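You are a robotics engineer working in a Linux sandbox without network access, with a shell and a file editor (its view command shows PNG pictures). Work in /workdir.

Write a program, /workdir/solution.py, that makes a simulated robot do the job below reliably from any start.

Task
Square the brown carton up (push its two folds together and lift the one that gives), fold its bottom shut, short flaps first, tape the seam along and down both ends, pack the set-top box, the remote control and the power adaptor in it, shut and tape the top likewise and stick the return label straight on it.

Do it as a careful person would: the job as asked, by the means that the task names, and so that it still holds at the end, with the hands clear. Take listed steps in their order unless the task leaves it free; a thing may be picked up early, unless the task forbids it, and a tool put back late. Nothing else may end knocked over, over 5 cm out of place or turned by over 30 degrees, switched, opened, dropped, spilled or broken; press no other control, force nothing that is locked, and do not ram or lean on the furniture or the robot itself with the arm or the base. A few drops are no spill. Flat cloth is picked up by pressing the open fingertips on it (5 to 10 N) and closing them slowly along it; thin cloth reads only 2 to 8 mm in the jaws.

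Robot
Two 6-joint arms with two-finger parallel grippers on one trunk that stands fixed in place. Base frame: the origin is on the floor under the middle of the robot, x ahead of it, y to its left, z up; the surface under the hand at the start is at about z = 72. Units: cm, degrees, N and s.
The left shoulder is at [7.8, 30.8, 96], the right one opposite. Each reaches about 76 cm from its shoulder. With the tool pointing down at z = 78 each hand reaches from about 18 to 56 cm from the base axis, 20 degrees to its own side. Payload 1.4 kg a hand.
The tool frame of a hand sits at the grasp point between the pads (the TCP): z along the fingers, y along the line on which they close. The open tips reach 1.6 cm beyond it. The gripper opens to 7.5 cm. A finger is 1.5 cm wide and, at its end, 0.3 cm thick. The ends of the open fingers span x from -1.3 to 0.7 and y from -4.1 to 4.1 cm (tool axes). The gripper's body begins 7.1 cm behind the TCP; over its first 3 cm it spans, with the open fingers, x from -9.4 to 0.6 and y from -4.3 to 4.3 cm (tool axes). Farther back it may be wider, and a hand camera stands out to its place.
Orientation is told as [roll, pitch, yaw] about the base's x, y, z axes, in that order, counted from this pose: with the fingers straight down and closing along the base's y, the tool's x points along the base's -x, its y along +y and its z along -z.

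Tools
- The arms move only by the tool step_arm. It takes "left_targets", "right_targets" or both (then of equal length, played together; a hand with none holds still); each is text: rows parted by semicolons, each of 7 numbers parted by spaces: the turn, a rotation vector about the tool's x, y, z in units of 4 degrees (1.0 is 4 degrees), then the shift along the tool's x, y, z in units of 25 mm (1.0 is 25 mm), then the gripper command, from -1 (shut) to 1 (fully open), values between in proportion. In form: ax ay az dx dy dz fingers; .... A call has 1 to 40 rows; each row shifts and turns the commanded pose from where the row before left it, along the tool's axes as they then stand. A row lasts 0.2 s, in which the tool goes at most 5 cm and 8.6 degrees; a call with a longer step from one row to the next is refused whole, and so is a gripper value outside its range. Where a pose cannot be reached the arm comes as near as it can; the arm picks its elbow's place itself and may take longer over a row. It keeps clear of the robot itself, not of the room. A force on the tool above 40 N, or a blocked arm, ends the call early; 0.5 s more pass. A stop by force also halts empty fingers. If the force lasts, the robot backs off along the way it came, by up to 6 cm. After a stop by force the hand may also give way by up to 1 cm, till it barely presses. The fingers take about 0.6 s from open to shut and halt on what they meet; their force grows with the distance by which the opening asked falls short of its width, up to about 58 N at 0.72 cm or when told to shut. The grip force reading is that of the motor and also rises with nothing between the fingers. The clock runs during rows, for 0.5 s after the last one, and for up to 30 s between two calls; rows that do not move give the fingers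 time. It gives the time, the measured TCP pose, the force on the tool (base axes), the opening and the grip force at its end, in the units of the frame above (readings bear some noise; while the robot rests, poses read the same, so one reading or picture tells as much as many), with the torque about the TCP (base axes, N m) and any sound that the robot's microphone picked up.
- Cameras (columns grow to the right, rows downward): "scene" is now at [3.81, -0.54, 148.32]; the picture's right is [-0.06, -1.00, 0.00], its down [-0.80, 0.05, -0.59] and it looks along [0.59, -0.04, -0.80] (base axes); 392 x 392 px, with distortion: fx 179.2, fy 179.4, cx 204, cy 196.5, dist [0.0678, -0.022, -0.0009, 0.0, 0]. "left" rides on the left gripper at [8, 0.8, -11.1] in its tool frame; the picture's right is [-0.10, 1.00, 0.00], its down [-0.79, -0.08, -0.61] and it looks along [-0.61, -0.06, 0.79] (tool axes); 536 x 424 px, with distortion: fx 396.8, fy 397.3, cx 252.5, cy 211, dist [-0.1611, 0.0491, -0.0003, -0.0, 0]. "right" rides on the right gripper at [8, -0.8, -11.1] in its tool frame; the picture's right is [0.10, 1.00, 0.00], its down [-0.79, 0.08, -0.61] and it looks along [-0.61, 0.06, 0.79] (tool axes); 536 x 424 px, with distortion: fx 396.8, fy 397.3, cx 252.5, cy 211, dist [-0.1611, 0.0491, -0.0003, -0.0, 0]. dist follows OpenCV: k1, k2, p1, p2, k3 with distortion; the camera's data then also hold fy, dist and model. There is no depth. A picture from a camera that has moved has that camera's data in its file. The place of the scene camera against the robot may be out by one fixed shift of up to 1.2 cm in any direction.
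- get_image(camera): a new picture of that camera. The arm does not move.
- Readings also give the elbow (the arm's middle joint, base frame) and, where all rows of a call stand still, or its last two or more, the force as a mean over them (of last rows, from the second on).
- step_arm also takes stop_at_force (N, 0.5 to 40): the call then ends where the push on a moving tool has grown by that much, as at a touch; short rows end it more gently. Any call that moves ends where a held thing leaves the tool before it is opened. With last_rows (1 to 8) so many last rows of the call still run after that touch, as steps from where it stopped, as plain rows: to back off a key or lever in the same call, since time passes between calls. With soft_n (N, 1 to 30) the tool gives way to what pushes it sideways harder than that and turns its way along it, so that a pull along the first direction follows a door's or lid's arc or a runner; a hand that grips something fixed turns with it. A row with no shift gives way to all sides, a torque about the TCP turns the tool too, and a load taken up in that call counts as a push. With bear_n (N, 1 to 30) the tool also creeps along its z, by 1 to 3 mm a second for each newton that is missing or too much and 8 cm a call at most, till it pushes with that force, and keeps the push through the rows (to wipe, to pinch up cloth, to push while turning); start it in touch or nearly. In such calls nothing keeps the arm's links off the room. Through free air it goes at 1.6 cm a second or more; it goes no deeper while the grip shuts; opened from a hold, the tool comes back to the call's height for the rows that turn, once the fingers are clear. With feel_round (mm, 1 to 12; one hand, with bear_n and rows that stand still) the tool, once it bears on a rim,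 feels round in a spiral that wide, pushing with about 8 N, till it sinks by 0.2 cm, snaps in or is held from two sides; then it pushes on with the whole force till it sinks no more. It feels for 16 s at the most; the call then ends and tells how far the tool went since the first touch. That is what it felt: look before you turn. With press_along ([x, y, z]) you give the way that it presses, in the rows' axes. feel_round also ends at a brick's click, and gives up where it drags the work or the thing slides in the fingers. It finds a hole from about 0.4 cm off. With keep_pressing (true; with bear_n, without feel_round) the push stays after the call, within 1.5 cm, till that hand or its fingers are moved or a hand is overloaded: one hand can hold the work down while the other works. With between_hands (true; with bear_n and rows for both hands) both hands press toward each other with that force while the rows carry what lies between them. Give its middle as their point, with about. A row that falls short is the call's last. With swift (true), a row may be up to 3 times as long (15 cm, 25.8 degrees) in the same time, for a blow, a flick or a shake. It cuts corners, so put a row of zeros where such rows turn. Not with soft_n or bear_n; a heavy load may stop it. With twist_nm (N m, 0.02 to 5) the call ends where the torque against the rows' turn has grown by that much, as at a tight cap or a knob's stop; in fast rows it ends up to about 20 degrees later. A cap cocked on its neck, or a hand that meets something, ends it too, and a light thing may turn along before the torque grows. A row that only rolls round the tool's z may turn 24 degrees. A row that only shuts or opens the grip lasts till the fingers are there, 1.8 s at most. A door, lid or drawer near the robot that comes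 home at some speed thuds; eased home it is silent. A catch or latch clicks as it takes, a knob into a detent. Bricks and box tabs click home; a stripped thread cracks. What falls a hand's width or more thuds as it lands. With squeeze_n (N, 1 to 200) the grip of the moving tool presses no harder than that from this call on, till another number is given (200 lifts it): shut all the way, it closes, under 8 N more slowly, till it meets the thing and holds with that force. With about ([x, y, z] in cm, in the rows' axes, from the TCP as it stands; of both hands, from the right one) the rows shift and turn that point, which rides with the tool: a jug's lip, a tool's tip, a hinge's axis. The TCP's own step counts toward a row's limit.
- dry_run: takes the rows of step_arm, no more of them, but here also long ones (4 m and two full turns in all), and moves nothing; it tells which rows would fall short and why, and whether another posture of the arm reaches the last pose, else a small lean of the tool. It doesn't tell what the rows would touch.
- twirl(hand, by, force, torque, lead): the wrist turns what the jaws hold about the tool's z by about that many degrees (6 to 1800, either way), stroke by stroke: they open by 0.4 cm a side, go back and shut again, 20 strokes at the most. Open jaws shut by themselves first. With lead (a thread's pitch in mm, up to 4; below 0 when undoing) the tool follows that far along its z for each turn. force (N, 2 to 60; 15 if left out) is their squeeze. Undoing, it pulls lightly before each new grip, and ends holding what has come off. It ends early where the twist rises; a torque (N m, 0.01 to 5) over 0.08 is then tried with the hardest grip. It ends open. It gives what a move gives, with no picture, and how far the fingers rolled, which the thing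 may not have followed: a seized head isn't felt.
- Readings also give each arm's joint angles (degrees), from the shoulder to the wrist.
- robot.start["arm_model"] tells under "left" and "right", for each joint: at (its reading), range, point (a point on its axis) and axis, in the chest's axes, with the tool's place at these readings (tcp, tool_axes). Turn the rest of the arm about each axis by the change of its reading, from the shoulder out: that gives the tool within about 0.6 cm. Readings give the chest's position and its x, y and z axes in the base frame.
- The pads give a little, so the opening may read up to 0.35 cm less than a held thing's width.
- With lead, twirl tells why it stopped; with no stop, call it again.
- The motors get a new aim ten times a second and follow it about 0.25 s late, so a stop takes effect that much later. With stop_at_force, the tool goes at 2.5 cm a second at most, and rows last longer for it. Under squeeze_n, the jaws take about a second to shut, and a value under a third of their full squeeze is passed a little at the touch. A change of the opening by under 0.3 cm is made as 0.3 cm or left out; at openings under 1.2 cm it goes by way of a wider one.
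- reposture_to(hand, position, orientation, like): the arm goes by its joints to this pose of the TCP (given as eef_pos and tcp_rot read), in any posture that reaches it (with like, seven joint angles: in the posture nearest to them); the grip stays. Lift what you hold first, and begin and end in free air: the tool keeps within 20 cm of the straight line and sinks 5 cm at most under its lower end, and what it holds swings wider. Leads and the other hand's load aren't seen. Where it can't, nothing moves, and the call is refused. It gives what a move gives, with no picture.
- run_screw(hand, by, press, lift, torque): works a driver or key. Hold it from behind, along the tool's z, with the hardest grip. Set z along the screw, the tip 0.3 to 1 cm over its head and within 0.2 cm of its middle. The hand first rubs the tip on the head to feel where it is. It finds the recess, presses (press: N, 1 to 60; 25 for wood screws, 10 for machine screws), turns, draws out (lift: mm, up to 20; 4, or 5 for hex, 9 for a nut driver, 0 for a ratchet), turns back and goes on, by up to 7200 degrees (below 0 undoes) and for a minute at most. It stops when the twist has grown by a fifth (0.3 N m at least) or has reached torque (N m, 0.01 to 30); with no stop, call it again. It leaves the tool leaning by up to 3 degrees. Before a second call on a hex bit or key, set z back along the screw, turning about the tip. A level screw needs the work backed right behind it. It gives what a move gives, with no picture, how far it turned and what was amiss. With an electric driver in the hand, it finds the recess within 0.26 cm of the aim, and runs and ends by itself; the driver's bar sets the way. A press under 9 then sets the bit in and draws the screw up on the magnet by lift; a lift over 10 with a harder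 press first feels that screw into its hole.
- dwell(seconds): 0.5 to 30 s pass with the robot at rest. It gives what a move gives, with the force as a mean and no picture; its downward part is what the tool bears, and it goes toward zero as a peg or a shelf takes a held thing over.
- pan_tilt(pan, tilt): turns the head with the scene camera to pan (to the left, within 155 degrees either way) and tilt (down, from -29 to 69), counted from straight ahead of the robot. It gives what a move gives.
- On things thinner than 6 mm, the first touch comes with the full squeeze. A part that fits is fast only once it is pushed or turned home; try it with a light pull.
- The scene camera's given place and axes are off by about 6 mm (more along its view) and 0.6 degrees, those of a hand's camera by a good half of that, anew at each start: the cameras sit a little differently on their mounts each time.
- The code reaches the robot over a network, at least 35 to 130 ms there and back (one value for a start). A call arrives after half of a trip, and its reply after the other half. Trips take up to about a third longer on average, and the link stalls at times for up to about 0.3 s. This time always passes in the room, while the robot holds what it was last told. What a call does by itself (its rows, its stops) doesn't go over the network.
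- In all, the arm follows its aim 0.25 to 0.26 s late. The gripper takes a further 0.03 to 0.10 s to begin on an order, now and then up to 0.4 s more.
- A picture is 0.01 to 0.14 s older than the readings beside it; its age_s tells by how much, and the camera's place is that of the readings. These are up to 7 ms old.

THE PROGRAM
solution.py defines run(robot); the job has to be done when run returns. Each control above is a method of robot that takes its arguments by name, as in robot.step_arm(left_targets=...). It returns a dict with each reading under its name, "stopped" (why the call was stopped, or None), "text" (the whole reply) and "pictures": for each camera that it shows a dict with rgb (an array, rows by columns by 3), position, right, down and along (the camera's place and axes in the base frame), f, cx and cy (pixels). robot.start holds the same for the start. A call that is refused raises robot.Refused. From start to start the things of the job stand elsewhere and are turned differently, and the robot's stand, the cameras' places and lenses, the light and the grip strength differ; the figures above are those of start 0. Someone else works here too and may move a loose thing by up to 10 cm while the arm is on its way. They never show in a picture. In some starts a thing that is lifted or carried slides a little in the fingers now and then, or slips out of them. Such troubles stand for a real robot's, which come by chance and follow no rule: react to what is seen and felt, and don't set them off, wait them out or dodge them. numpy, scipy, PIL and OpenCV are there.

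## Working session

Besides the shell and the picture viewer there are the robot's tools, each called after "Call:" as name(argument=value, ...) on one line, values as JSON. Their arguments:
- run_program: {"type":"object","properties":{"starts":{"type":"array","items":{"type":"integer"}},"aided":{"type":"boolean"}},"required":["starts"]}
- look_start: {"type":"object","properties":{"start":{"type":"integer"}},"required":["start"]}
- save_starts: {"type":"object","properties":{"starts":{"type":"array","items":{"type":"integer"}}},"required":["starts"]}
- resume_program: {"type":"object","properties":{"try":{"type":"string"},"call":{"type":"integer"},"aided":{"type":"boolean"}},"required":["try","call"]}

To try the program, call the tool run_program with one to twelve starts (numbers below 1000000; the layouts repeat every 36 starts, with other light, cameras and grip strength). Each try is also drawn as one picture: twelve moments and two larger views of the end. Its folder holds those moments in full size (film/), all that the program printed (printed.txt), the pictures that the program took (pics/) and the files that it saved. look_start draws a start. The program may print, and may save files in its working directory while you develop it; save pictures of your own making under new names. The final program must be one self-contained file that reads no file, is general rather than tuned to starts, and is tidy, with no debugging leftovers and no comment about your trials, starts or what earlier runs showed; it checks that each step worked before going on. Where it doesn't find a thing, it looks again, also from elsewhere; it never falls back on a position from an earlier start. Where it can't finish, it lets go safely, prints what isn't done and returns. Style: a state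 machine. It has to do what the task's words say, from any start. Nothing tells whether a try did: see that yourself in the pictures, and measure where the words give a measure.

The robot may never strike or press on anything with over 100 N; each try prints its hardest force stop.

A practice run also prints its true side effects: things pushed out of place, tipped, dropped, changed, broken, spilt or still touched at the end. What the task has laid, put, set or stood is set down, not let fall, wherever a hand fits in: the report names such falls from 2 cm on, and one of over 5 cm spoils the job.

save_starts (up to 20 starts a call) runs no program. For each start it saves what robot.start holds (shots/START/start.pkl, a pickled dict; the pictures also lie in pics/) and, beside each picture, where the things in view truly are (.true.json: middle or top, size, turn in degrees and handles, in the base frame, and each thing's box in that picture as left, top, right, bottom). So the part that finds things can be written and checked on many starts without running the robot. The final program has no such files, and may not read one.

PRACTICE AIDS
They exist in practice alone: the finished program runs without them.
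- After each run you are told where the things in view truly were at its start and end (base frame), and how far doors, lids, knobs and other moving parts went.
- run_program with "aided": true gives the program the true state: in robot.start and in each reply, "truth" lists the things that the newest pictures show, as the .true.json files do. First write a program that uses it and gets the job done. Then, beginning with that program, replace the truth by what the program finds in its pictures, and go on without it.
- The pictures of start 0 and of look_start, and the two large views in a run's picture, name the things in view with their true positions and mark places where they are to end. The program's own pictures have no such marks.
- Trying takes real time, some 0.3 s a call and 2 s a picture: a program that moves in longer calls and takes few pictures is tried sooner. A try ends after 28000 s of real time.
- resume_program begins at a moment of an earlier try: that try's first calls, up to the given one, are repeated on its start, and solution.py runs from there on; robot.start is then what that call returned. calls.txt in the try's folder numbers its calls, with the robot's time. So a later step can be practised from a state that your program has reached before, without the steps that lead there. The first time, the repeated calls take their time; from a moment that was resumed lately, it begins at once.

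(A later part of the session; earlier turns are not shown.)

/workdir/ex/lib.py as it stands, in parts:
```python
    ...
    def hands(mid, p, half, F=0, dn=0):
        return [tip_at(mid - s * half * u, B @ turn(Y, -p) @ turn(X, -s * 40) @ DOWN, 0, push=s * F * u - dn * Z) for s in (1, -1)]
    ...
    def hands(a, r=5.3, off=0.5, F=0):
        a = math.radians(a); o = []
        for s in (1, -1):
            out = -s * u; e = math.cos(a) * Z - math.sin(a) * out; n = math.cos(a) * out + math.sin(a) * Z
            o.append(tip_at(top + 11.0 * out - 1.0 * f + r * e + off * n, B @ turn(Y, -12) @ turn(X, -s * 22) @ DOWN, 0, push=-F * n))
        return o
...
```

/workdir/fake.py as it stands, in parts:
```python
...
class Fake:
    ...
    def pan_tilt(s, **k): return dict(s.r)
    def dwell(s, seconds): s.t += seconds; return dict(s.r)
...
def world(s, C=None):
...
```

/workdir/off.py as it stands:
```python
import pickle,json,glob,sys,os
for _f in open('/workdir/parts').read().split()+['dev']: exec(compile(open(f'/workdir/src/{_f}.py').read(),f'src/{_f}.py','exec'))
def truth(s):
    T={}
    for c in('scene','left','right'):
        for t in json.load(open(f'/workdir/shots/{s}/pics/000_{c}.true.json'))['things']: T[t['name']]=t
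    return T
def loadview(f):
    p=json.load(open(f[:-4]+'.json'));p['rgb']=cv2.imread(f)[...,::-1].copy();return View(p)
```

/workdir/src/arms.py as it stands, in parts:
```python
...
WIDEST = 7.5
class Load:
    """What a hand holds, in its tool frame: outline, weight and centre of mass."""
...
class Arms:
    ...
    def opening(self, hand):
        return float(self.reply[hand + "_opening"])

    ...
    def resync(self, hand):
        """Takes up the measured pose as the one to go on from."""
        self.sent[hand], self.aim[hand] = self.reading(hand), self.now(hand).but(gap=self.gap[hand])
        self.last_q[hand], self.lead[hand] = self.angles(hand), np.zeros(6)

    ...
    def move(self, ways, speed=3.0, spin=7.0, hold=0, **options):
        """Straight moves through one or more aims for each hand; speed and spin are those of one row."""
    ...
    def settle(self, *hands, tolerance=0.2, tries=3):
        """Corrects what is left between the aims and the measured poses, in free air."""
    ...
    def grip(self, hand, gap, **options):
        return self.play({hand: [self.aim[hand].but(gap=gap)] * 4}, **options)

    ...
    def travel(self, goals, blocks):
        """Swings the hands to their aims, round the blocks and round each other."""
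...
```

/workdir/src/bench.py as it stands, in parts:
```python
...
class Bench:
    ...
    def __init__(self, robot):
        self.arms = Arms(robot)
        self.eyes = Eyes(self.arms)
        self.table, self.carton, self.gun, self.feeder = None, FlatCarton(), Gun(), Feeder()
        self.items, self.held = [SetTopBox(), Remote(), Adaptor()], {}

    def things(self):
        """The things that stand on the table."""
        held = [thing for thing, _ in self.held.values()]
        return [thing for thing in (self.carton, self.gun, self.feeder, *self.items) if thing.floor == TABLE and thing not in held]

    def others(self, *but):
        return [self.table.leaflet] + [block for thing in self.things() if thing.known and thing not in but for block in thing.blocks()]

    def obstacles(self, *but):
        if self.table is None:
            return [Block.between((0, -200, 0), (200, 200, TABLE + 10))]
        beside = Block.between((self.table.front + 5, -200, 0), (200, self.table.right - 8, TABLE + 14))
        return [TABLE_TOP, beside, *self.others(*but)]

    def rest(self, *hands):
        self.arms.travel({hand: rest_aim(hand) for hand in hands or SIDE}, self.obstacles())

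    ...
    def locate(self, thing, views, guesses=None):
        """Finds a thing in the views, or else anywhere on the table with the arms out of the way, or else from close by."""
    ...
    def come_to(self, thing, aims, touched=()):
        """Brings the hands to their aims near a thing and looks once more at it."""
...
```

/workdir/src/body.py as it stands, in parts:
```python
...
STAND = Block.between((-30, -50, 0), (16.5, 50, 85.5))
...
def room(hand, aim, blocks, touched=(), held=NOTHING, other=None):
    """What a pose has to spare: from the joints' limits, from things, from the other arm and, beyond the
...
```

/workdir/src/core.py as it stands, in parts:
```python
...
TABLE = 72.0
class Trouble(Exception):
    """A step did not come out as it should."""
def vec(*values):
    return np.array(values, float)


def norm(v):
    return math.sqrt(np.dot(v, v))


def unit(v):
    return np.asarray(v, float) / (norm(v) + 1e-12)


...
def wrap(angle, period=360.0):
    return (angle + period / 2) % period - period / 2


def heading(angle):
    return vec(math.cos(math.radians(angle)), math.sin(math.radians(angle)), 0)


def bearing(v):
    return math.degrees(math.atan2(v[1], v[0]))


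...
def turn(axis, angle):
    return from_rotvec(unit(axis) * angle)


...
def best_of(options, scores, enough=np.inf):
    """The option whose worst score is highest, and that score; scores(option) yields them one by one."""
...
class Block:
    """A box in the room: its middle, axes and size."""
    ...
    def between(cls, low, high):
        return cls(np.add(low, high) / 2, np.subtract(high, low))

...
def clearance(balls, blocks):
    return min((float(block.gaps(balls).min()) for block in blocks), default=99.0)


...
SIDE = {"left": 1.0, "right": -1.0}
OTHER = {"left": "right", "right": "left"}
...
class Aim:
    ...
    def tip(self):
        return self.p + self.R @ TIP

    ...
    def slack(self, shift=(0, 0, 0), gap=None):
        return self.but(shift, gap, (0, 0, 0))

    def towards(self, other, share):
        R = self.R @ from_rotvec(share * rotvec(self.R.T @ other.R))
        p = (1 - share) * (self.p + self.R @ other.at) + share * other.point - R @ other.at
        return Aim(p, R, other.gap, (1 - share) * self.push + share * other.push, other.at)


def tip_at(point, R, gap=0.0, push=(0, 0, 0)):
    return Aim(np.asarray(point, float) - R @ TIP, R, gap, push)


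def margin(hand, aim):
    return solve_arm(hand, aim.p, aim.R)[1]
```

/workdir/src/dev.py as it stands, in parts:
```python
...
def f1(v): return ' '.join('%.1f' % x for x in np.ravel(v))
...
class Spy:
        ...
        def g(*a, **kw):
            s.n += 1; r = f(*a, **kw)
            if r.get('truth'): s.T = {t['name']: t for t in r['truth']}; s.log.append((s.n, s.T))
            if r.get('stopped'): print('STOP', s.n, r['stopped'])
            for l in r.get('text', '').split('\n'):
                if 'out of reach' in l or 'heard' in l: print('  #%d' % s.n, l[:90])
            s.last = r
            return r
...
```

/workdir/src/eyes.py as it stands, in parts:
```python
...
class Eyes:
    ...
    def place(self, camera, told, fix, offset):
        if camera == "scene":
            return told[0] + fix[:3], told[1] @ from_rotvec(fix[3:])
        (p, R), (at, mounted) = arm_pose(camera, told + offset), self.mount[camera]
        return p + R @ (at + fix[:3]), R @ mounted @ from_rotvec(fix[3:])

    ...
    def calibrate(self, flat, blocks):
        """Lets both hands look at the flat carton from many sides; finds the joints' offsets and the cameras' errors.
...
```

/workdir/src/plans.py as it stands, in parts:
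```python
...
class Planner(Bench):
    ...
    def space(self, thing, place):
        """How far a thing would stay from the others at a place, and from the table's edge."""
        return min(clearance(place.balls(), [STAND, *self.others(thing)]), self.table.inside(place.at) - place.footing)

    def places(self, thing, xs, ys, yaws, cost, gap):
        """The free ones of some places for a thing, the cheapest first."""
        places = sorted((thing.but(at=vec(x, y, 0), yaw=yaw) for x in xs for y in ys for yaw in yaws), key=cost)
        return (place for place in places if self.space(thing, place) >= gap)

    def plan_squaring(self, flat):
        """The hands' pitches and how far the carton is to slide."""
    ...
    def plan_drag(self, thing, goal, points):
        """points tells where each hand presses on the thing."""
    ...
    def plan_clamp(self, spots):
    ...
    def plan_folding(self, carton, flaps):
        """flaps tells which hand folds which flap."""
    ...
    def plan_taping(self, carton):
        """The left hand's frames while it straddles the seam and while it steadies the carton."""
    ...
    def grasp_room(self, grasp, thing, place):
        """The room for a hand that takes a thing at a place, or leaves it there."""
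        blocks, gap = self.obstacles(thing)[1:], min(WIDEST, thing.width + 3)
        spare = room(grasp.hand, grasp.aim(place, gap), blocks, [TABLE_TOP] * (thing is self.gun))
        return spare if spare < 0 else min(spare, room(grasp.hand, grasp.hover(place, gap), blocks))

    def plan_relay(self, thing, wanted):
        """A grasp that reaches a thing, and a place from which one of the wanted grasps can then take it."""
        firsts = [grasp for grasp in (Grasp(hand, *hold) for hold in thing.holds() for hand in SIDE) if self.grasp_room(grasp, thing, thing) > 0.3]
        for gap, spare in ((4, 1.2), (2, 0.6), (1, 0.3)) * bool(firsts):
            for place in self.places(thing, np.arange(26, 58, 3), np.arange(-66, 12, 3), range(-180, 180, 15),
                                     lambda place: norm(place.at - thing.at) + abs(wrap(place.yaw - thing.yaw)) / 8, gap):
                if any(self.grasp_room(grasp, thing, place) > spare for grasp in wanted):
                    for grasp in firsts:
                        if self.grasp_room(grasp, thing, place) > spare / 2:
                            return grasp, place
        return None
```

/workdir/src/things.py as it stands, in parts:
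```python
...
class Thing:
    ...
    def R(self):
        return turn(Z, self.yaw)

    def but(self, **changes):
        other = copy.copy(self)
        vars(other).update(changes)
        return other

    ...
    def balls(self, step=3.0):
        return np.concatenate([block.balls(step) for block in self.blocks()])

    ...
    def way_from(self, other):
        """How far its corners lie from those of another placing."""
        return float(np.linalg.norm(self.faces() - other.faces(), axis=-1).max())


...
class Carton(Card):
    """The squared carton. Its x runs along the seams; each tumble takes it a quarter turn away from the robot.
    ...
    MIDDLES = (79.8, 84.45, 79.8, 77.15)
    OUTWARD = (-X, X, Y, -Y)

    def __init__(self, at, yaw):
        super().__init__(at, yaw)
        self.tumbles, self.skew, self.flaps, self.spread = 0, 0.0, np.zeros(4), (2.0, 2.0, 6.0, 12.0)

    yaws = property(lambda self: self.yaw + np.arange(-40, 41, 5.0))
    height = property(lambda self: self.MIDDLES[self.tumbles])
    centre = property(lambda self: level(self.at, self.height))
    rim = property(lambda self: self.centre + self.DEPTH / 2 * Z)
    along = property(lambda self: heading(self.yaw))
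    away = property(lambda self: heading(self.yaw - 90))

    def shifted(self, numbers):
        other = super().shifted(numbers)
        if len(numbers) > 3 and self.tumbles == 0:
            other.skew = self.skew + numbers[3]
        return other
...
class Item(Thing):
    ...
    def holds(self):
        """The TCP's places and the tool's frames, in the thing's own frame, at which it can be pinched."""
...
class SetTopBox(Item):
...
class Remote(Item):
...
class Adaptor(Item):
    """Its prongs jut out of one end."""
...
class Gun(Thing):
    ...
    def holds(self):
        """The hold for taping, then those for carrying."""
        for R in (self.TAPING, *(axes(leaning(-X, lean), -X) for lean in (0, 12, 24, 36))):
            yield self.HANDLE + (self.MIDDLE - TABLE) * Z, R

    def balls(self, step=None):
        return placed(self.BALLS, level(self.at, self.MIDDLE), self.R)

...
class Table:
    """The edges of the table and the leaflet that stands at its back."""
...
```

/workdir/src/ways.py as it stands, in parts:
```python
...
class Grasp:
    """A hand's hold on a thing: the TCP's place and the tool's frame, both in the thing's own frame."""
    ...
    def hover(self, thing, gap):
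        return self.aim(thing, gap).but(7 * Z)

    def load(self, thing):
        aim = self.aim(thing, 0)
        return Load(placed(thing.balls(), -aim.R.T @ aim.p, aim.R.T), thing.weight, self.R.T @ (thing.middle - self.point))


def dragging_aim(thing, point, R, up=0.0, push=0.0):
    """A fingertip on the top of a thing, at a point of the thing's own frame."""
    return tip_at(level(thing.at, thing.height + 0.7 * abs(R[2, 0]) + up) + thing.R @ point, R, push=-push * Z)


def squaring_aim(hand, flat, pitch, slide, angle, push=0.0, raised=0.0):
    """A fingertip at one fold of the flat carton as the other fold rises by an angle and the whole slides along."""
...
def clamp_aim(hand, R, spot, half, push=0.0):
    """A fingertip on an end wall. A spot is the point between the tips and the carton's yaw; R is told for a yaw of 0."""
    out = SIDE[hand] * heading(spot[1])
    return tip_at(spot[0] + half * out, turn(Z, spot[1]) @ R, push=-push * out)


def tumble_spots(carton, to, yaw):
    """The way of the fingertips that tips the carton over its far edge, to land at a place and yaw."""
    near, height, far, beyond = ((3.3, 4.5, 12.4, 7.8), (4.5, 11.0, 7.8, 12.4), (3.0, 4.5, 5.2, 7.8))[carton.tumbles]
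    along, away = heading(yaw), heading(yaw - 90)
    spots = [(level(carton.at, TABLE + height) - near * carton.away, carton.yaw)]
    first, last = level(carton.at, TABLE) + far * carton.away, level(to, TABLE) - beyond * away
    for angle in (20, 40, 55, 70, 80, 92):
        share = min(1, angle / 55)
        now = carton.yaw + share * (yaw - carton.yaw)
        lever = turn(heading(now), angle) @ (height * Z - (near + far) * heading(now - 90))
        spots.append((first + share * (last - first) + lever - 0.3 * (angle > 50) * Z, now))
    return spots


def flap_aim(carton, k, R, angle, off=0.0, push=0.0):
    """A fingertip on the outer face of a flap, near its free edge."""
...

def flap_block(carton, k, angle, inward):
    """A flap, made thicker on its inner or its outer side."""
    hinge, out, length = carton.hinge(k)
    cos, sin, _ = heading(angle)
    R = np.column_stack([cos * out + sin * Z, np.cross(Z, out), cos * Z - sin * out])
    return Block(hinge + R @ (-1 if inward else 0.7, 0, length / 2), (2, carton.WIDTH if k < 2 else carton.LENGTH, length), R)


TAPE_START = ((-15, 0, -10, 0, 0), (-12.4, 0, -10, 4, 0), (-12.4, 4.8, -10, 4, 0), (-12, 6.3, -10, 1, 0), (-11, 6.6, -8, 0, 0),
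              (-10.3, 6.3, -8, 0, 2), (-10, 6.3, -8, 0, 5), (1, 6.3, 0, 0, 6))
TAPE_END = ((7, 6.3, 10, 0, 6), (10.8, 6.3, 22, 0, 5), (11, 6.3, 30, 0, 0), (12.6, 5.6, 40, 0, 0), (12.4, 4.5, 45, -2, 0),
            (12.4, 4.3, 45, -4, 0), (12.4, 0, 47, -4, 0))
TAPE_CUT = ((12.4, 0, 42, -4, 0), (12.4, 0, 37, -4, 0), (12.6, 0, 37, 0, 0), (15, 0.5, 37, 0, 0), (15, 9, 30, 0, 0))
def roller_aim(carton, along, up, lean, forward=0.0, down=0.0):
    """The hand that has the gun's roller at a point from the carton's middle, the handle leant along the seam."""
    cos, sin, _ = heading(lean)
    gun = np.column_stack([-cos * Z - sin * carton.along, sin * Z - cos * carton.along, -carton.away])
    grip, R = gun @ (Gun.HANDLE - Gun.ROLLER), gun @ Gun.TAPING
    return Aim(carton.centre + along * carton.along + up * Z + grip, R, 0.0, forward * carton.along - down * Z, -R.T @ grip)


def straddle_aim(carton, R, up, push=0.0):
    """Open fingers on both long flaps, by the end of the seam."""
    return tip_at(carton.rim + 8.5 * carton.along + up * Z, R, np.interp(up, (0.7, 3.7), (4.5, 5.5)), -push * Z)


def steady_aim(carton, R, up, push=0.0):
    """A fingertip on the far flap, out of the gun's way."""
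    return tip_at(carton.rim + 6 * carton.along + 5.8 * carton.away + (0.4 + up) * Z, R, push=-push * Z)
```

```bash
cd /workdir; python - <<'E'
s=open('src/plans.py').read()
s=s.replace('''    def plan_relay(self, thing, wanted):''','''    def plan_relay(self, thing, wanted, ideal):''')
s=s.replace("lambda place: norm(place.at - thing.at) + abs","lambda place: norm(place.at - ideal) + abs")
s=s.replace("np.arange(-66, 12, 3)","np.arange(-72, 12, 3)")
open('src/plans.py','w').write(s)
E
cat > t_plan.py <<'E'
from fake import *
for s in range(36):
    b=world(s); t0=time.time(); flat=b.carton; g=b.gun
    r=b.plan_relay(g,[Grasp('right',*next(g.holds()))],vec(b.table.front+22,b.table.right+6,0))
    if r: o='%2d gun %s %.0f tilt %.0f'%(s,f1(r[1].at[:2]),r[1].yaw,math.degrees(math.acos(-r[0].R[2,2]))); vars(g).update(vars(r[1]))
    else: o='%2d NO GUN'%s
    o+=' | now %.1f'%(b.plan_squaring(flat)[2])
    cost=lambda p:0.5*abs(p.at[0]-43)+0.3*abs(p.at[1]+21)+0.3*abs(p.yaw+90)
    def sc(p):
        yield 2.5+min(b.space(flat,flat.towards(p,k/6)) for k in range(1,6))
        yield b.plan_squaring(p)[2]
    p,r=best_of(b.places(flat,np.arange(37,56,3),np.arange(-36,-12,2),(-90,-82,-98),cost,1),sc,1.0)
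    if p is None: print(o,'NONE'); continue
    o+=' -> %s %.0f room %.1f path %.1f'%(f1(p.at[:2]),p.yaw,r,next(sc(p))-2.5)
    for pts in (11*X,vec(9,-8,0)): o+=' %.1f'%b.plan_drag(flat,p,{'left':-pts,'right':pts})[1]
    print(o,*b.plan_squaring(p)[0].values(),'%.1fs'%(time.time()-t0))
E
python t_plan.py
```

```text
 0 gun 50.0 -60.0 30 tilt 24 | now 0.9 -> 43.0 -28.0 -90 room 1.2 path 0.6 1.2 1.4 20 0 0.2s
 1 gun 44.0 -51.0 30 tilt 0 | now 1.2 -> 43.0 -20.0 -90 room 1.2 path 2.1 2.3 2.2 0 10 0.2s
 2 gun 38.0 -57.0 15 tilt 0 | now 0.4 -> 43.0 -24.0 -90 room 1.2 path 5.9 2.5 1.7 0 0 0.3s
 3 gun 50.0 -51.0 30 tilt 0 | now -0.2 -> 43.0 -20.0 -90 room 1.2 path 2.4 2.0 1.6 0 0 0.2s
 4 gun 50.0 -51.0 30 tilt 0 | now -1.5 -> 43.0 -20.0 -90 room 1.1 path 0.9 2.0 1.6 20 0 0.2s
 5 gun 41.0 -60.0 15 tilt 12 | now 1.2 -> 43.0 -28.0 -90 room 1.2 path 1.9 1.8 0.9 10 0 0.5s
 6 gun 44.0 -51.0 30 tilt 0 | now -1.5 -> 40.0 -20.0 -90 room 1.2 path 1.2 1.9 2.2 30 0 0.3s
 7 gun 53.0 -51.0 45 tilt 12 | now -0.4 -> 49.0 -20.0 -90 room 1.2 path 1.3 1.5 2.5 20 10 0.3s
 8 NO GUN | now -1.3 NONE
 9 gun 44.0 -60.0 30 tilt 0 | now -0.4 -> 37.0 -28.0 -90 room 1.2 path 1.4 2.5 2.1 0 0 0.4s
10 gun 50.0 -51.0 30 tilt 0 | now 0.2 -> 43.0 -20.0 -90 room 1.2 path 3.1 2.5 2.0 0 0 0.2s
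11 gun 50.0 -45.0 -120 tilt 0 | now -1.4 -> 40.0 -14.0 -90 room 1.2 path 1.6 2.5 2.3 20 0 0.5s
12 gun 50.0 -54.0 30 tilt 24 | now 1.1 -> 55.0 -22.0 -90 room 1.1 path 2.8 1.9 0.9 20 10 0.9s
13 gun 41.0 -57.0 30 tilt 0 | now -0.5 -> 40.0 -26.0 -90 room 1.2 path 1.3 1.9 1.3 20 10 0.6s
14 gun 47.0 -51.0 30 tilt 0 | now 1.2 -> 43.0 -20.0 -90 room 1.2 path 2.0 2.3 2.2 20 0 1.8s
15 gun 53.0 -54.0 30 tilt 12 | now 1.2 -> 49.0 -22.0 -90 room 1.2 path 3.6 1.5 1.8 10 0 0.2s
16 gun 44.0 -60.0 30 tilt 12 | now -12.0 NONE
17 gun 44.0 -66.0 15 tilt 24 | now 0.2 -> 43.0 -36.0 -90 room 1.2 path 4.1 1.4 -0.1 20 0 0.5s
18 gun 50.0 -51.0 30 tilt 0 | now -1.9 -> 46.0 -20.0 -90 room 1.2 path 2.6 1.5 0.9 0 0 0.3s
19 gun 50.0 -60.0 30 tilt 24 | now -0.2 -> 43.0 -30.0 -90 room 1.2 path 2.4 2.3 0.9 0 0 0.3s
20 gun 50.0 -60.0 30 tilt 24 | now -1.4 -> 49.0 -30.0 -90 room 1.2 path 1.3 1.9 -1.5 20 20 0.4s
21 gun 53.0 -60.0 30 tilt 36 | now 1.1 -> 49.0 -30.0 -90 room 1.2 path 2.2 1.9 0.1 20 10 2.0s
22 gun 47.0 -69.0 15 tilt 36 | now 1.2 -> 40.0 -36.0 -90 room 1.1 path 3.2 2.0 0.1 20 0 2.2s
23 gun 53.0 -57.0 30 tilt 24 | now 0.2 -> 46.0 -26.0 -90 room 1.2 path 2.2 1.3 1.2 0 0 0.3s
24 gun 50.0 -51.0 30 tilt 0 | now 1.2 -> 43.0 -20.0 -90 room 1.2 path 2.1 2.0 1.6 0 0 0.2s
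25 gun 53.0 -51.0 45 tilt 24 | now -0.2 -> 49.0 -20.0 -82 room 1.2 path 2.6 2.5 2.5 30 30 0.6s
26 gun 53.0 -51.0 45 tilt 36 | now -0.5 -> 55.0 -18.0 -98 room 1.2 path 2.8 2.0 0.3 20 20 1.1s
27 gun 53.0 -51.0 30 tilt 12 | now 1.2 -> 49.0 -20.0 -90 room 1.2 path 2.9 1.5 2.5 0 0 1.7s
28 gun 44.0 -66.0 15 tilt 36 | now 1.2 -> 43.0 -30.0 -90 room 1.2 path 3.5 1.7 2.0 20 0 0.3s
29 gun 50.0 -51.0 30 tilt 12 | now 0.5 -> 43.0 -20.0 -90 room 1.2 path 3.6 2.3 2.5 0 0 0.2s
30 gun 50.0 -54.0 30 tilt 0 | now 1.2 -> 43.0 -22.0 -90 room 1.2 path 2.7 2.5 2.2 20 0 0.2s
31 gun 50.0 -51.0 30 tilt 0 | now 0.0 -> 43.0 -20.0 -90 room 1.2 path 1.8 2.2 2.4 0 0 0.2s
32 gun 38.0 -45.0 30 tilt 0 | now 1.2 -> 37.0 -14.0 -90 room 1.2 path 0.2 2.5 1.6 0 10 0.2s
33 gun 44.0 -63.0 15 tilt 0 | now -1.0 -> 43.0 -34.0 -90 room 1.2 path 1.7 1.4 -2.1 10 20 0.5s
34 gun 41.0 -48.0 30 tilt 0 | now -0.6 -> 43.0 -16.0 -90 room 1.2 path 2.3 1.4 2.5 20 20 0.3s
35 gun 44.0 -66.0 15 tilt 36 | now -0.6 -> 52.0 -36.0 -82 room 1.0 path 3.5 -0.1 -4.4 30 10 1.6s
```

```bash
cd /workdir; python - <<'E'
s=open('src/things.py').read()
s=s.replace('''    height = property(lambda self: self.MIDDLES[self.tumbles])
''','''    height = property(lambda self: self.MIDDLES[self.tumbles])
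    footing = property(lambda self: (6.0, 9.5, 13.0, 8.5)[self.tumbles])
''')
open('src/things.py','w').write(s)

s=open('src/bench.py').read()
s=s.replace("self.items, self.held = [SetTopBox(), Remote(), Adaptor()], {}","self.items, self.held, self.reserved = [SetTopBox(), Remote(), Adaptor()], {}, []")
open('src/bench.py','w').write(s)

s=open('src/ways.py').read()
s=s.replace('''def tumble_spots(carton, to, yaw):
    """The way of the fingertips that tips the carton over its far edge, to land at a place and yaw."""
''','''def sliding_spots(carton, goal):
    """The way of the fingertips that slides the carton to another place."""
    steps = [carton.towards(goal, share) for share in np.linspace(0, 1, 5)]
    return [(step.centre + (-1.5, 1.5, -1.5, 0.5)[carton.tumbles] * Z, step.yaw) for step in steps]


def tumble_spots(carton, goal):
    """The way of the fingertips that tips the carton over its far edge, to land at a given place."""
    to, yaw = goal.at, goal.yaw
''')
s=s.replace('''def flap_block(''','''SHORT_FLAPS, LONG_FLAPS = {"left": 1, "right": 0}, {"left": 3, "right": 2}
SHORT_FOLD = ((0, 0), (5, 2), (12, 4), (25, 5), (45, 5), (70, 5), (90, 5), (110, 5), (125, 5), (135, 5))
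LONG_FOLD = ((0, 0), (5, 3), (12, 5), (25, 6), (45, 6), (70, 6), (85, 7), (92, 7))


def flap_block(''')
s+='''

def packed(item, carton, along, across, floor, flip):
    return item.but(at=carton.at + along * carton.along + across * carton.away, yaw=carton.yaw + flip, floor=floor)


def packing_way(grasp, place, carton, lean, gap=0.0):
    """The hand's way down the middle of the open carton and then aside to an item's place, leant off the far flap."""
    last = grasp.aim(place, gap)
    last = tip_at(last.tip + math.sin(math.radians(lean)) * place.width / 2 * Z, turn(carton.along, -lean) @ last.R, gap)
    across = (place.at - carton.at) @ carton.away
    top = carton.rim[2] + carton.LONG_FLAP + 1.5 - place.floor
    middle = -(across - 0.2 * lean) * carton.away
    return [last.but(middle + top * Z), last.but(middle + 6 * Z), last.but(4 * Z), last]


def carton_walls(carton):
    """The four walls of the upright carton, each with its open flap."""
    blocks = []
    for k in range(4):
        hinge, out, length = carton.hinge(k)
        size = (0.3, carton.WIDTH if k < 2 else carton.LENGTH, length + carton.DEPTH)
        blocks.append(Block(hinge + (length - carton.DEPTH) / 2 * Z + 0.9 * (k > 1) * out, size, turn(Z, bearing(out))))
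    return blocks
'''
open('src/ways.py','w').write(s)

s=open('src/plans.py').read()
s=s.replace("[STAND, *self.others(thing)]","[STAND, *self.reserved, *self.others(thing)]")
s=s.replace("abs(wrap(place.yaw - thing.yaw)) / 8","abs(wrap(place.yaw - thing.yaw)) / 5")
s+='''
    def plan_packing(self, item, grasp, carton):
        """The item's place in the carton and the hand's lean there. The adaptor goes on top of the set-top box."""
        floor = TABLE + 0.7 + SetTopBox.size[2] * isinstance(item, Adaptor)
        across, lean = (3.9, 9) if isinstance(item, Remote) else (-2.6, 0)
        under = self.items[0] if isinstance(item, Adaptor) and self.items[0].floor > TABLE else None
        middle = 0 if under is None else (under.at - carton.at) @ carton.along
        shifts = (0, 1, -1) if isinstance(item, Adaptor) else (0, 1, -1, 2, -2)
        places = [packed(item, carton, middle + along, across, floor, flip) for along in shifts for flip in (0, 180)]
        blocks = self.obstacles(self.carton, item)[1:] + carton_walls(carton)
        place, spare = best_of(places, lambda place: (room(grasp.hand, aim, blocks) for aim in packing_way(grasp, place, carton, lean)[::-1]), 0.9)
        return place, lean, spare

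    def packing_grasps(self, item, carton):
        """The grasps with which an item can be lowered into the carton."""
        grasps = [Grasp(hand, point, R) for point, R in item.holds() for hand in SIDE if R[2, 2] < -0.95]
        spares = [self.plan_packing(item, grasp, carton)[2] for grasp in grasps]
        return [grasp for grasp, spare in zip(grasps, spares) if spare > min(0.3, max(spares) - 0.3)], max(spares)

    def plan_station(self, carton, yaws, spare, spots):
        """A place near the middle of the work area where a step has room and to which the carton can be led."""
        def cost(place):
            return norm(place.at - (45, -15, 0)) + abs(place.yaw - yaws[0]) / 3

        def spares(place):
            yield spare(place)
            yield self.plan_clamp(spots(self.carton, place))[1]

        places = itertools.islice(self.places(carton, np.arange(39, 56, 2), np.arange(-35, -6, 2), yaws, cost, 1.5, self.carton), 60)
        return best_of(places, spares, 0.7)
'''
s=s.replace('''    def places(self, thing, xs, ys, yaws, cost, gap):''','''    def places(self, thing, xs, ys, yaws, cost, gap, real=None):''')
s=s.replace("self.space(thing, place) >= gap)","self.space(real or thing, place) >= gap)")
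open('src/plans.py','w').write(s)
E
cat > src/moves.py <<'E'


# ---------------------------------------------------------------- handling things

class Handler(Planner):
    """The moves that the steps are made of."""

    def go(self, ways, **options):
        if not self.arms.move(ways, **options):
            raise Trouble("an arm was stopped")

    def through(self, stops, **options):
        """Moves through a list of stops, each with an aim for the same hands."""
        self.go({hand: [stop[hand] for stop in stops] for hand in stops[0]}, **options)

    def holding(self, hand):
        return hand in self.held and abs(self.arms.opening(hand) - self.held[hand][0].width) < 0.8

    def pick(self, thing, grasp):
        arms, hand, gap = self.arms, grasp.hand, min(WIDEST, thing.width + 3)
        self.rest(OTHER[hand])
        self.come_to(thing, {hand: grasp.hover(thing, gap)})
        self.go({hand: grasp.aim(thing, gap).but(3.2 * Z)}, speed=2)
        arms.settle(hand)
        self.go({hand: grasp.aim(thing, gap)}, speed=1)
        arms.settle(hand, tries=1)
        arms.grip(hand, 0)
        self.held[hand] = (thing, grasp)
        if not self.holding(hand):
            raise Trouble(f"the {thing.name} was missed")
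        arms.load[hand] = grasp.load(thing)
        self.go({hand: grasp.hover(thing, 0)}, speed=1.5)
        self.check_hold(hand)

    def check_hold(self, hand):
        if not self.holding(hand):
            raise Trouble(f"the {self.held[hand][0].name} has slipped out")

    def release(self, hand, place, gap):
        """Opens the hand on a thing that has come to stand at a place."""
        thing, _ = self.held.pop(hand)
        vars(thing).update(vars(place))
        self.arms.load[hand] = Load()
        self.arms.grip(hand, gap)

    def put(self, hand, place):
        arms, (thing, grasp) = self.arms, self.held[hand]
        arms.travel({hand: grasp.hover(place, 0)}, self.obstacles())
        self.check_hold(hand)
        self.go({hand: grasp.aim(place, 0).but(2 * Z)}, speed=2)
        arms.settle(hand)
        self.go({hand: grasp.aim(place, 0).but(-0.3 * Z)}, speed=0.6)
        self.release(hand, place, min(WIDEST, thing.width + 3))
        self.go({hand: grasp.hover(place, None)}, speed=2)

    def direct_grasp(self, thing, wanted):
        grasp, spare = best_of(wanted, lambda grasp: [self.grasp_room(grasp, thing, thing)], 1.0)
        return grasp if spare > 0.15 else None

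    def relay(self, thing, wanted, ideal):
        """Sets a thing where one of the wanted grasps can take it, or draws it nearer if no hand can pinch it."""
        plan = self.plan_relay(thing, wanted, ideal)
        if plan is not None:
            self.pick(thing, plan[0])
            self.put(plan[0].hand, plan[1])
        elif isinstance(thing, Item):
            self.draw_near(thing)
        else:
            raise Trouble(f"the {thing.name} is out of reach")

    def take(self, thing, wanted, ideal):
        """Takes a thing with one of the wanted grasps, after moving it to where that can be done; tells the hand."""
        for _ in range(4):
            grasp = self.direct_grasp(thing, wanted)
            if grasp is not None:
                self.pick(thing, grasp)
                return grasp.hand
            self.relay(thing, wanted, ideal)
        raise Trouble(f"the {thing.name} cannot be taken")

    def drag(self, thing, goal, points, push):
        """Slides a thing over the table under the fingertips."""
        frames, spare = self.plan_drag(thing, goal, points)
        if spare < -0.3:
            raise Trouble(f"the {thing.name} is out of reach")

        def stop(share, up=0.0, push=0.0):
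            return {hand: dragging_aim(thing.towards(goal, share), points[hand], frames[hand], up, push) for hand in points}

        self.come_to(thing, stop(0, 5))
        self.through([stop(0, 1), stop(0, 0, push)], speed=1, hold=1)
        self.through([stop(share, 0, push) for share in np.linspace(0.2, 1, 5)], speed=1, hold=2)
        self.through([stop(1), stop(1, 5)], speed=1.5)
        vars(thing).update(at=goal.at, yaw=goal.yaw)

    def draw_near(self, item):
        """Drags an item to the nearest place where a hand can pinch it."""
        grasps = [Grasp(hand, point, R) for point, R in item.holds() for hand in SIDE if abs(R[2, 1]) < 0.05]

        def spares(option):
            place, hand = option
            yield 0.5 + min(self.space(item, item.towards(place, share)) + 2 * (share < 0.3) for share in np.linspace(0.1, 1, 10))
            yield max(self.grasp_room(grasp, item, place) for grasp in grasps)
            yield self.plan_drag(item, place, {hand: 0 * X})[1]

        places = self.places(item, np.arange(26, 66, 3), np.arange(-60, 28, 3), [item.yaw], lambda place: norm(place.at - item.at), 2)
        (place, hand), _ = best_of(((place, hand) for place in places if norm(place.at - item.at) > 3 for hand in SIDE), spares, 1.0)
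        self.rest(OTHER[hand])
        self.drag(item, place, {hand: 0.5 * item.R.T @ unit(item.at - place.at)}, 4)
        self.locate(item, self.views(hand))

    def lead(self, spots_of, goal):
        """Holds the carton between two fingertips by its end walls and leads it to a goal."""
        spots = spots_of(self.carton, goal)
        frames, spare = self.plan_clamp(spots)
        if spare < -0.8:
            raise Trouble("the carton is out of reach")

        def stop(spot, half, push=0.0, up=0.0):
            return {hand: clamp_aim(hand, frames[hand], spot, half, push).but(up * Z) for hand in SIDE}

        self.come_to(self.carton, stop(spots[0], 14.5, up=5))
        spots = spots_of(self.carton, goal)
        self.go(stop(spots[0], 13.5), speed=2)
        self.arms.settle(*SIDE)
        self.go(stop(spots[0], 11.3, 7), speed=0.7, hold=2)
        if abs(norm(self.arms.now("left").tip - self.arms.now("right").tip) - Carton.LENGTH) > 2:
            raise Trouble("the carton is not between the fingers")
        self.through([stop(spot, 11.3, 7) for spot in spots[1:]], speed=1.5, spin=4, hold=1)
        self.through([stop(spots[-1], 11.3), stop(spots[-1], 14), stop(spots[-1], 14.5, up=5)], speed=1.5)
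        before = self.carton.but(at=goal.at, yaw=goal.yaw)
        self.rest()
        self.look_round([goal, before] if goal.tumbles != before.tumbles else [goal])

    def make_ready(self, yaws, spare):
        """Slides the carton to a place where the next step has room, unless it stands at one."""
        now = spare(self.carton)
        if now < 0.4:
            goal, then = self.plan_station(self.carton, yaws, spare, sliding_spots)
            if then > now + 0.2:
                self.lead(sliding_spots, goal)

    def fold(self, flaps, way, rests):
        """Bends two flaps in from outside and holds them till the creases have set."""
        carton = self.carton
        frames, spare = self.plan_folding(carton, flaps)
        if spare < -1:
            raise Trouble("the flaps are out of reach")

        def stop(angle, off=0.0, push=0.0, up=0.0, out=0.0):
            return {hand: flap_aim(carton, k, frames[hand], angle, off, push).but(up * Z + out * carton.hinge(k)[1]) for hand, k in flaps.items()}

        self.come_to(carton, stop(0, 2.5, up=3))
        self.go(stop(0, 1.8), speed=2)
        self.arms.settle(*SIDE)
        self.through([stop(angle, 0, push) for angle, push in way], speed=1, hold=1)
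        self.arms.dwell(20)
        self.through([stop(way[-1][0] - 4), stop(way[-1][0] - 4, up=5), stop(70, up=5, out=2), stop(0, 2.5, up=3)], speed=1.5)
        self.rest()
        guesses = []
        for angles in itertools.product((rests, 0), repeat=2):
            guesses.append(carton.but(flaps=carton.flaps.copy()))
            guesses[-1].flaps[list(flaps.values())] = angles
        self.look_round(guesses)
        if (carton.flaps[list(flaps.values())] < rests).any():
            raise Trouble("a flap has stayed open")

    def let_go(self):
        """Backs both hands off, sets down what they hold and brings them to rest."""
        arms = self.arms
        for hand in SIDE:
            arms.resync(hand)
            if hand in self.held and not self.holding(hand):
                del self.held[hand]
                arms.load[hand] = Load()
                arms.grip(hand, WIDEST)
            aim = arms.aim[hand]
            ways = [aim.but(7 * unit(Z - share * aim.R[:, 2])) for share in (1, 0, 5)] + [aim.but(3 * Z), aim]
            arms.move({hand: best_of(ways, lambda way: [room(hand, way, self.obstacles())], 1.0)[0]}, speed=1.5)
        for hand in list(self.held):
            self.put(hand, self.held[hand][0])
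        self.rest()
E
cat > src/job.py <<'E'


# ---------------------------------------------------------------- the job

class Job(Handler):
    """Each state does one step, checks it and returns the next state."""

    WORK_YAWS, TAPE_YAWS = (95, 85, 105), (130, 124, 136)

    def survey(self):
        self.rest()
        self.arms.reply = self.arms.robot.pan_tilt(pan=-18, tilt=58)
        views = self.views()
        self.table = Table(views[0])
        for thing in self.things():
            self.locate(thing, views)
        flat = self.eyes.calibrate(self.carton, self.obstacles() + [Block.between((0, -200, 0), (200, 200, TABLE + 8))])
        if flat is None:
            raise Trouble("the cameras do not agree")
        self.carton, views = flat, self.views()
        self.table = Table(views[0])
        for thing in self.things()[1:]:
            self.locate(thing, views)
        self.gun_home, self.taping = None, [Grasp("right", *next(self.gun.holds()))]
        self.parking = vec(self.table.front + 22, self.table.right + 6, 0)
        return self.park_gun

    def park_gun(self):
        """Lays the gun at the table's right end, turned so that it can be taken for taping."""
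        self.look_round()
        plan = self.plan_relay(self.gun, self.taping, self.parking)
        if plan is None:
            raise Trouble("the tape gun is out of reach")
        self.pick(self.gun, plan[0])
        self.gun_home = self.gun_home or self.gun.but()
        self.put("right", plan[1])
        return self.make_room

    def make_room(self):
        """Drags the flat carton to where both hands get at its folds."""
        self.rest()
        self.look_round()
        flat = self.carton

        def cost(place):
            return 0.5 * abs(place.at[0] - 43) + 0.3 * abs(place.at[1] + 21) + 0.3 * abs(place.yaw + 90)

        def spares(place):
            yield 2.5 + min(self.space(flat, flat.towards(place, k / 6)) for k in range(1, 6))
            yield self.plan_squaring(place)[2]

        goal, spare = best_of(self.places(flat, np.arange(37, 56, 3), np.arange(-36, -12, 2), (-90, -82, -98), cost, 1), spares, 1.0)
        if self.plan_squaring(flat)[2] > 0.5 and (goal is None or cost(flat) < cost(goal) + 4):
            return self.square
        if spare < 0:
            self.clear_area(flat.but(at=vec(max(43, self.table.front + 12), self.table.left - 46, 0), yaw=-90))
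            return self.make_room
        goal = flat.towards(goal, min(1, 50 / abs(goal.yaw - flat.yaw + 1e-6)))
        pairs = [{"left": -point, "right": point} for point in (11 * X, vec(9, -8, 0), vec(9, 8, 0), -9 * Y, 9 * Y)]
        self.drag(flat, goal, best_of(pairs, lambda points: [self.plan_drag(flat, goal, points)[1]], 1.0)[0], 6)
        return self.make_room

    def clear_area(self, place):
        """Moves the item that is most in the way of a place for the carton."""
        item = min((item for item in self.items if item.floor == TABLE), key=lambda item: clearance(item.balls(), place.blocks()))
        self.reserved = [Block(block.centre, block.size + 4, block.R) for block in place.blocks()]
        try:
            self.relay(item, [Grasp(hand, *hold) for hold in item.holds() for hand in SIDE], item.at)
        finally:
            self.reserved = []

    def square(self):
        """Pushes the folds together, lifts the one that gives and bends the walls past square, as they spring back."""
        arms, flat = self.arms, self.carton
        pitch, slide, _ = self.plan_squaring(flat)
        along, raised = heading(flat.yaw), dict.fromkeys(SIDE, 0.0)

        def stop(angle, push=0.0, off=0.0, up=0.0):
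            return {hand: squaring_aim(hand, flat, pitch[hand], slide, angle, push, raised[hand] + up).but(-SIDE[hand] * off * along)
                    for hand in SIDE}

        self.come_to(flat, stop(0, off=1.2, up=5))
        along = heading(flat.yaw)
        self.go(stop(0, off=1.2, up=1.5), speed=2)
        arms.settle(*SIDE)
        self.go({hand: aim.but(push=-1.5 * Z) for hand, aim in stop(0, off=1.2, up=-0.4).items()}, speed=0.7, hold=1)
        for hand, aim in stop(0).items():
            raised[hand] = float(np.clip(arms.now(hand).tip[2] - aim.tip[2], -0.6, 0.6))
        self.go(stop(2, 3), speed=0.7, hold=1)
        for push in (14, 17, 20, 22, 24):
            self.go(stop(8, push), speed=1, hold=1)
            if arms.now("right").tip[2] > TABLE + raised["right"] + 1.0:
                break
        else:
            raise Trouble("the fold does not give")
        self.through([stop(*row) for row in ((20, 14), (35, 12), (50, 9), (70, 7), (90, 6), (100, 6), (112, 6))], speed=1, hold=1)

        def pressing(angle, push, off=0.0):
            return stop(angle)["right"].but(off * unit(along + Z), push=-push * Z)

        self.go({"right": pressing(114, 7)}, speed=1)
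        left = arms.aim["left"]
        self.go({"left": [left.slack(0.7 * Z - 2 * along), left.slack(4 * Z - 6 * along)]}, speed=1.5)
        self.go({"right": [pressing(angle, 6) for angle in (122, 130, 137)]}, speed=1)
        arms.dwell(15)
        self.go({"right": [pressing(angle, 0, off) for angle, off in ((130, 0), (118, 0.3), (105, 1), (92, 2), (80, 3))]}, speed=1.5)
        squared = Carton(flat.at + (slide - 7.5) * along, flat.yaw + 180).but(known=True)
        self.carton = squared.but()
        self.rest()
        self.look_round([squared, flat])
        if isinstance(self.carton, FlatCarton):
            raise Trouble("the carton has fallen flat again")
        return self.tumble

    def tumble(self):
        """Tips the carton a quarter turn away from the robot."""
        self.look_round()
        carton, after = self.carton, self.carton.tumbles + 1

        def tumble_room(place):
            return self.plan_clamp(tumble_spots(place, place))[1]

        def next_room(place):
            return tumble_room(place) if after == 2 else self.packing_room(place) if after == 3 else self.plan_folding(place, SHORT_FLAPS)[1]

        landed = carton.but(tumbles=after, skew=0.0, flaps=np.zeros(4))
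        goal, spare = self.plan_station(landed, self.WORK_YAWS, next_room, tumble_spots)
        if goal is None or self.plan_clamp(tumble_spots(carton, goal))[1] < 0.2:
            self.make_ready(self.WORK_YAWS, tumble_room)
            goal, spare = self.plan_station(landed, self.WORK_YAWS, next_room, tumble_spots)
        if goal is None:
            raise Trouble("there is no room to turn the carton")
        self.lead(tumble_spots, goal)
        if carton.tumbles != after:
            raise Trouble("the carton has not turned over")
        return (self.fold_short, self.tumble, self.pack)[after - 1]

    def fold_short(self):
        self.look_round()
        self.make_ready(self.WORK_YAWS, lambda place: self.plan_folding(place, SHORT_FLAPS)[1])
        self.fold(SHORT_FLAPS, SHORT_FOLD, 87)
        return self.fold_long

    def fold_long(self):
        self.look_round()
        self.make_ready(self.TAPE_YAWS, lambda place: min(self.plan_taping(place)[2], self.plan_folding(place, LONG_FLAPS)[1]))
        self.fold(LONG_FLAPS, LONG_FOLD, 53)
        return self.tape

    def tape(self):
        """Runs the gun up one end wall, along the seam and down the other, while the left hand holds the flaps down."""
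        arms, carton = self.arms, self.carton
        self.look_round()
        self.make_ready(self.TAPE_YAWS, lambda place: self.plan_taping(place)[2])
        self.take(self.gun, self.taping, self.parking)
        straddle, steady, _ = self.plan_taping(carton)
        arms.travel({"right": roller_aim(carton, -17, 3, -10)}, self.obstacles())
        self.come_to(carton, {"left": straddle_aim(carton, straddle, 7.5)})
        self.check_hold("right")
        self.go({"left": straddle_aim(carton, straddle, 6), "right": roller_aim(carton, *TAPE_START[0])}, speed=1.5)
        arms.settle(*SIDE)
        self.go({"left": [straddle_aim(carton, straddle, up, push) for up, push in ((3.7, 2), (2.2, 7), (0.7, 12), (0.5, 15))]}, speed=1)
        arms.heard = ""
        self.go({"right": [roller_aim(carton, *row) for row in TAPE_START[1:]]}, speed=0.7)
        left = arms.aim["left"]
        self.go({"left": [left.slack(), left.slack(3 * Z + 2 * carton.along)]}, speed=1)
        self.go({"left": [left.slack(5 * Z + 3 * carton.along + 6 * carton.away, 0), steady_aim(carton, steady, 3)]})
        arms.settle("left")
        self.go({"left": steady_aim(carton, steady, 0, 10)}, speed=1)
        self.go({"right": [roller_aim(carton, *row) for row in TAPE_END + TAPE_CUT]}, speed=0.7)
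        self.go({"left": [steady_aim(carton, steady, 0), steady_aim(carton, steady, 4).but(2 * carton.away)]}, speed=1)
        cut = "snap" in arms.heard
        self.check_hold("right")
        self.put("right", self.gun)
        self.rest()
        self.look_round([carton.but(flaps=np.full(4, 90.0)), carton.but()])
        if not cut or carton.flaps.min() < 90:
            raise Trouble("the tape does not hold the flaps")
        return self.tumble if carton.tumbles == 1 else self.return_gun

    def packing_room(self, place):
        return min(self.packing_grasps(self.items[0], place)[1] + 0.3, self.plan_folding(place, SHORT_FLAPS)[1])

    def pack(self):
        """Lowers the next item into the carton."""
        arms, carton = self.arms, self.carton
        item = next((item for item in self.items if item.floor == TABLE), None)
        if item is None:
            return self.fold_short
        self.rest()
        self.look_round()
        self.locate(item, self.views())
        self.make_ready(self.WORK_YAWS, self.packing_room)
        hand = self.take(item, self.packing_grasps(item, carton)[0], vec(38, 2, 0))
        grasp = self.held[hand][1]
        place, lean, _ = self.plan_packing(item, grasp, carton)
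        self.come_to(carton, {hand: packing_way(grasp, place, carton, lean)[0]})
        self.check_hold(hand)
        place, lean, _ = self.plan_packing(item, grasp, carton)
        way = packing_way(grasp, place, carton, lean)
        for aim in way[:-1]:
            self.go({hand: aim}, speed=1.5)
            arms.settle(hand, tries=1)
        self.go({hand: way[-1].but(-0.3 * Z)}, speed=0.6)
        self.release(hand, place, item.width + 0.9)
        self.go({hand: packing_way(grasp, place, carton, lean, item.width + 0.9)[-2::-1]}, speed=1.5)
        return self.pack

    def return_gun(self):
        self.look_round()
        home = self.gun_home
        wanted = [grasp for grasp in (Grasp("right", *hold) for hold in self.gun.holds()) if self.grasp_room(grasp, self.gun, home) > 0.2]
        self.put(self.take(self.gun, wanted, self.parking), home)
        return self.label

    def label(self):
        self.rest()
        return None

    def run(self):
        state, visits = self.survey, {}
        while state is not None:
            visits[state] = visits.get(state, 0) + 1
            try:
                state = state()
            except Trouble as trouble:
                print(f"{state.__name__}: {trouble}")
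                self.let_go()
                if visits[state] > 6:
                    return


def run(robot):
    Job(robot).run()
E
echo "core body arms cam things eyes bench ways plans moves job" > parts
cat > t_dry.py <<'E'
from fake import *
class Dry(Job):
    def views(s,*h): return []
    def look_round(s,guesses=None): s.spot(s.carton,[],guesses)
    def spot(s,thing,views,guesses=None,within=0):
        if guesses: g=guesses[0]; thing.__class__,thing.__dict__=type(g),dict(vars(g),known=True)
        return True
    def holding(s,h): return h in s.held
    def go(s,ways,**o):
        s.arms.heard='snap'
        for h,w in ways.items():
            for a in (w if isinstance(w,list) else [w]):
                if margin(h,a)<0: s.o+=' !%s%.0f'%(h[0],margin(h,a))
        super().go(ways,**o)
    def pick(s,t,g): s.o+=' %s%.0f/%.1f'%(g.hand[0].upper(),math.degrees(math.acos(-g.R[2,2])),s.grasp_room(g,t,t)); super().pick(t,g)
    def put(s,h,p): s.o+='>%.0f,%.0f'%tuple(p.at[:2])*isinstance(p,Item); super().put(h,p)
    def drag(s,t,g,*a): s.o+=' drag%.0f'%t.way_from(g); super().drag(t,g,*a)
    def lead(s,f,g): s.o+=' %s%.0f,%.0f,%.0f/%.1f'%(f.__name__[0],*g.at[:2],g.yaw,s.plan_clamp(f(s.carton,g))[1]); super().lead(f,g)
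    def fold(s,f,*a): s.o+=' f%.1f'%s.plan_folding(s.carton,f)[1]; super().fold(f,*a)
    def tape(s): s.o+=' T%.1f'%s.plan_taping(s.carton)[2]; return super().tape()
    def release(s,h,p,g):
        if p.floor>TABLE: s.o+=' P%.1f'%s.plan_packing(*s.held[h],s.carton)[2]
        super().release(h,p,g)
for k in map(int,sys.argv[1:]):
    b=world(k,Dry); b.o=''; t0=time.time()
    if k==8: b.gun.at[1]=-57
    b.gun_home,b.taping=None,[Grasp("right",*next(b.gun.holds()))]; b.parking=vec(b.table.front+22,b.table.right+6,0); b.rest()
    st=b.park_gun
    try:
        for n in range(25):
            if st: st=st(); b.o+=' |'
    except Trouble as e: b.o+=' TROUBLE %s %s'%(st.__name__,e)
    print(k,b.o,'%.0fs %.0fs'%(time.time()-t0,b.arms.robot.t),flush=True)
E
python t_dry.py 14 0 2>&1 | tail
```

```text
14  R0/2.5 | | TROUBLE square the fold does not give 3s 46s
0  R24/2.5 | | TROUBLE square the fold does not give 1s 46s
```

```bash
cd /workdir; sed -i 's/^class Dry(Job):/def _cmd(s,h,a): s.last_q[h]=solve_arm(h,a.p,a.R)[0]; return a.p,a.R\nArms.command=_cmd\nclass Dry(Job):/' t_dry.py; (python t_dry.py 14 0 16 17 2>&1 | tail) & (python t_dry.py 25 26 35 32 2>&1 | tail); wait
```

```text
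14  R0/2.5 | | | t45,-15,95/1.4 | f1.4 | s45,-15,130/1.4 f1.2 | T1.5 R15/1.9 | t45,-15,95/1.0 | t45,-15,95/1.3 | R0/1.9 P0.7 | L12/2.5>35,6 R0/1.6 P0.8 | R14/2.5 P0.5 | | f1.4 | s45,-15,130/1.0 f1.4 | T1.5 R15/1.9 | R0/2.5 | | 20s 588s
0  R24/2.5 | | | t45,-19,95/1.2 | f1.4 | s45,-17,124/1.1 f1.0 | T1.2 R15/2.5 !l-0 | t45,-19,95/1.4 | t45,-19,95/1.3 | R0/1.1 P0.7 | L0/0.4>38,3 R0/2.5 P0.8 | drag7 L0/2.5>38,3 R0/2.5 P0.7 | | f1.4 | s45,-15,130/1.4 f1.4 | T1.5 R15/2.5 | R24/1.5 | | 19s 616s
16  R12/2.5 | R26/1.1>53,-3 | drag24 | drag19 | | | t47,-19,95/1.6 | f1.4 | s45,-17,124/1.1 f1.0 | T1.2 R15/2.5 !l-0 | t43,-19,95/1.4 | t47,-19,95/1.2 | L25/1.1>38,0 R0/1.8 P0.7 | R8/0.5 TROUBLE pack no free way for the right arm 19s 411s
17  R24/2.5 | drag9 | | | t47,-21,95/1.3 | f1.4 | s43,-23,124/0.5 f0.7 | T1.6 R15/1.8 !l-2 | t49,-21,95/0.7 | t47,-21,95/1.5 | R55/0.3>47,-42 R0/1.5 P0.7 | R0/2.5 P0.8 | drag4 L25/2.5>38,0 R0/2.5 P0.7 | | f1.4 | s45,-15,130/1.6 f1.4 | T1.5 R15/1.8 | R24/2.5 | | 48s 642s
25  R24/2.5 | drag5 | | | t47,-15,95/1.2 | f1.4 | s47,-15,130/1.4 f1.4 | T2.2 R15/1.4 | t49,-15,95/1.2 | t45,-15,95/1.3 | L25/1.2>44,6 R0/1.3 TROUBLE pack no free way for the right arm 13s 326s
26  R36/1.7 | drag10 | | | t49,-15,95/1.4 | f1.4 | s49,-13,130/1.4 f1.1 | T1.6 R15/1.4 | t53,-15,95/1.3 | t49,-15,95/1.2 | L40/0.4>44,3 R12/1.1 P0.6 | L40/2.5>44,3 R12/1.1 P0.4 | L55/2.5>47,3 R12/0.9 P0.6 | | f1.4 | s49,-15,130/0.9 f1.2 | T2.0 R15/1.4 | R36/2.5 | | 43s 659s
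35  R36/1.9 | drag11 | | | t47,-25,95/0.1 | f0.3 | s47,-25,124/-0.3 f0.0 | T1.2 R15/1.8 | t49,-25,105/0.2 | t45,-25,95/1.5 | L55/1.3>44,-6 R8/1.4 P0.3 | L0/2.5>44,0 R8/1.7 P0.8 | L55/1.7>44,0 R0/1.6 P0.7 | | f1.4 | s45,-15,124/1.4 f1.2 | T1.4 R15/1.8 | R36/2.5 | | 135s 666s
32  R0/2.5 | | | t45,-15,95/1.3 | f1.4 | s41,-15,124/1.2 f1.2 | T1.5 R15/2.5 !l-2 | t45,-15,95/1.3 | t45,-15,95/1.2 | L0/2.5>35,6 R0/1.7 P0.7 | L40/0.4>38,9 R8/2.5 P0.8 | drag12 L12/0.8>38,6 R14/1.9 P0.5 | | f1.4 | s41,-15,124/1.2 f1.2 | T1.6 R15/2.5 | R0/2.5 | | 46s 635s
```

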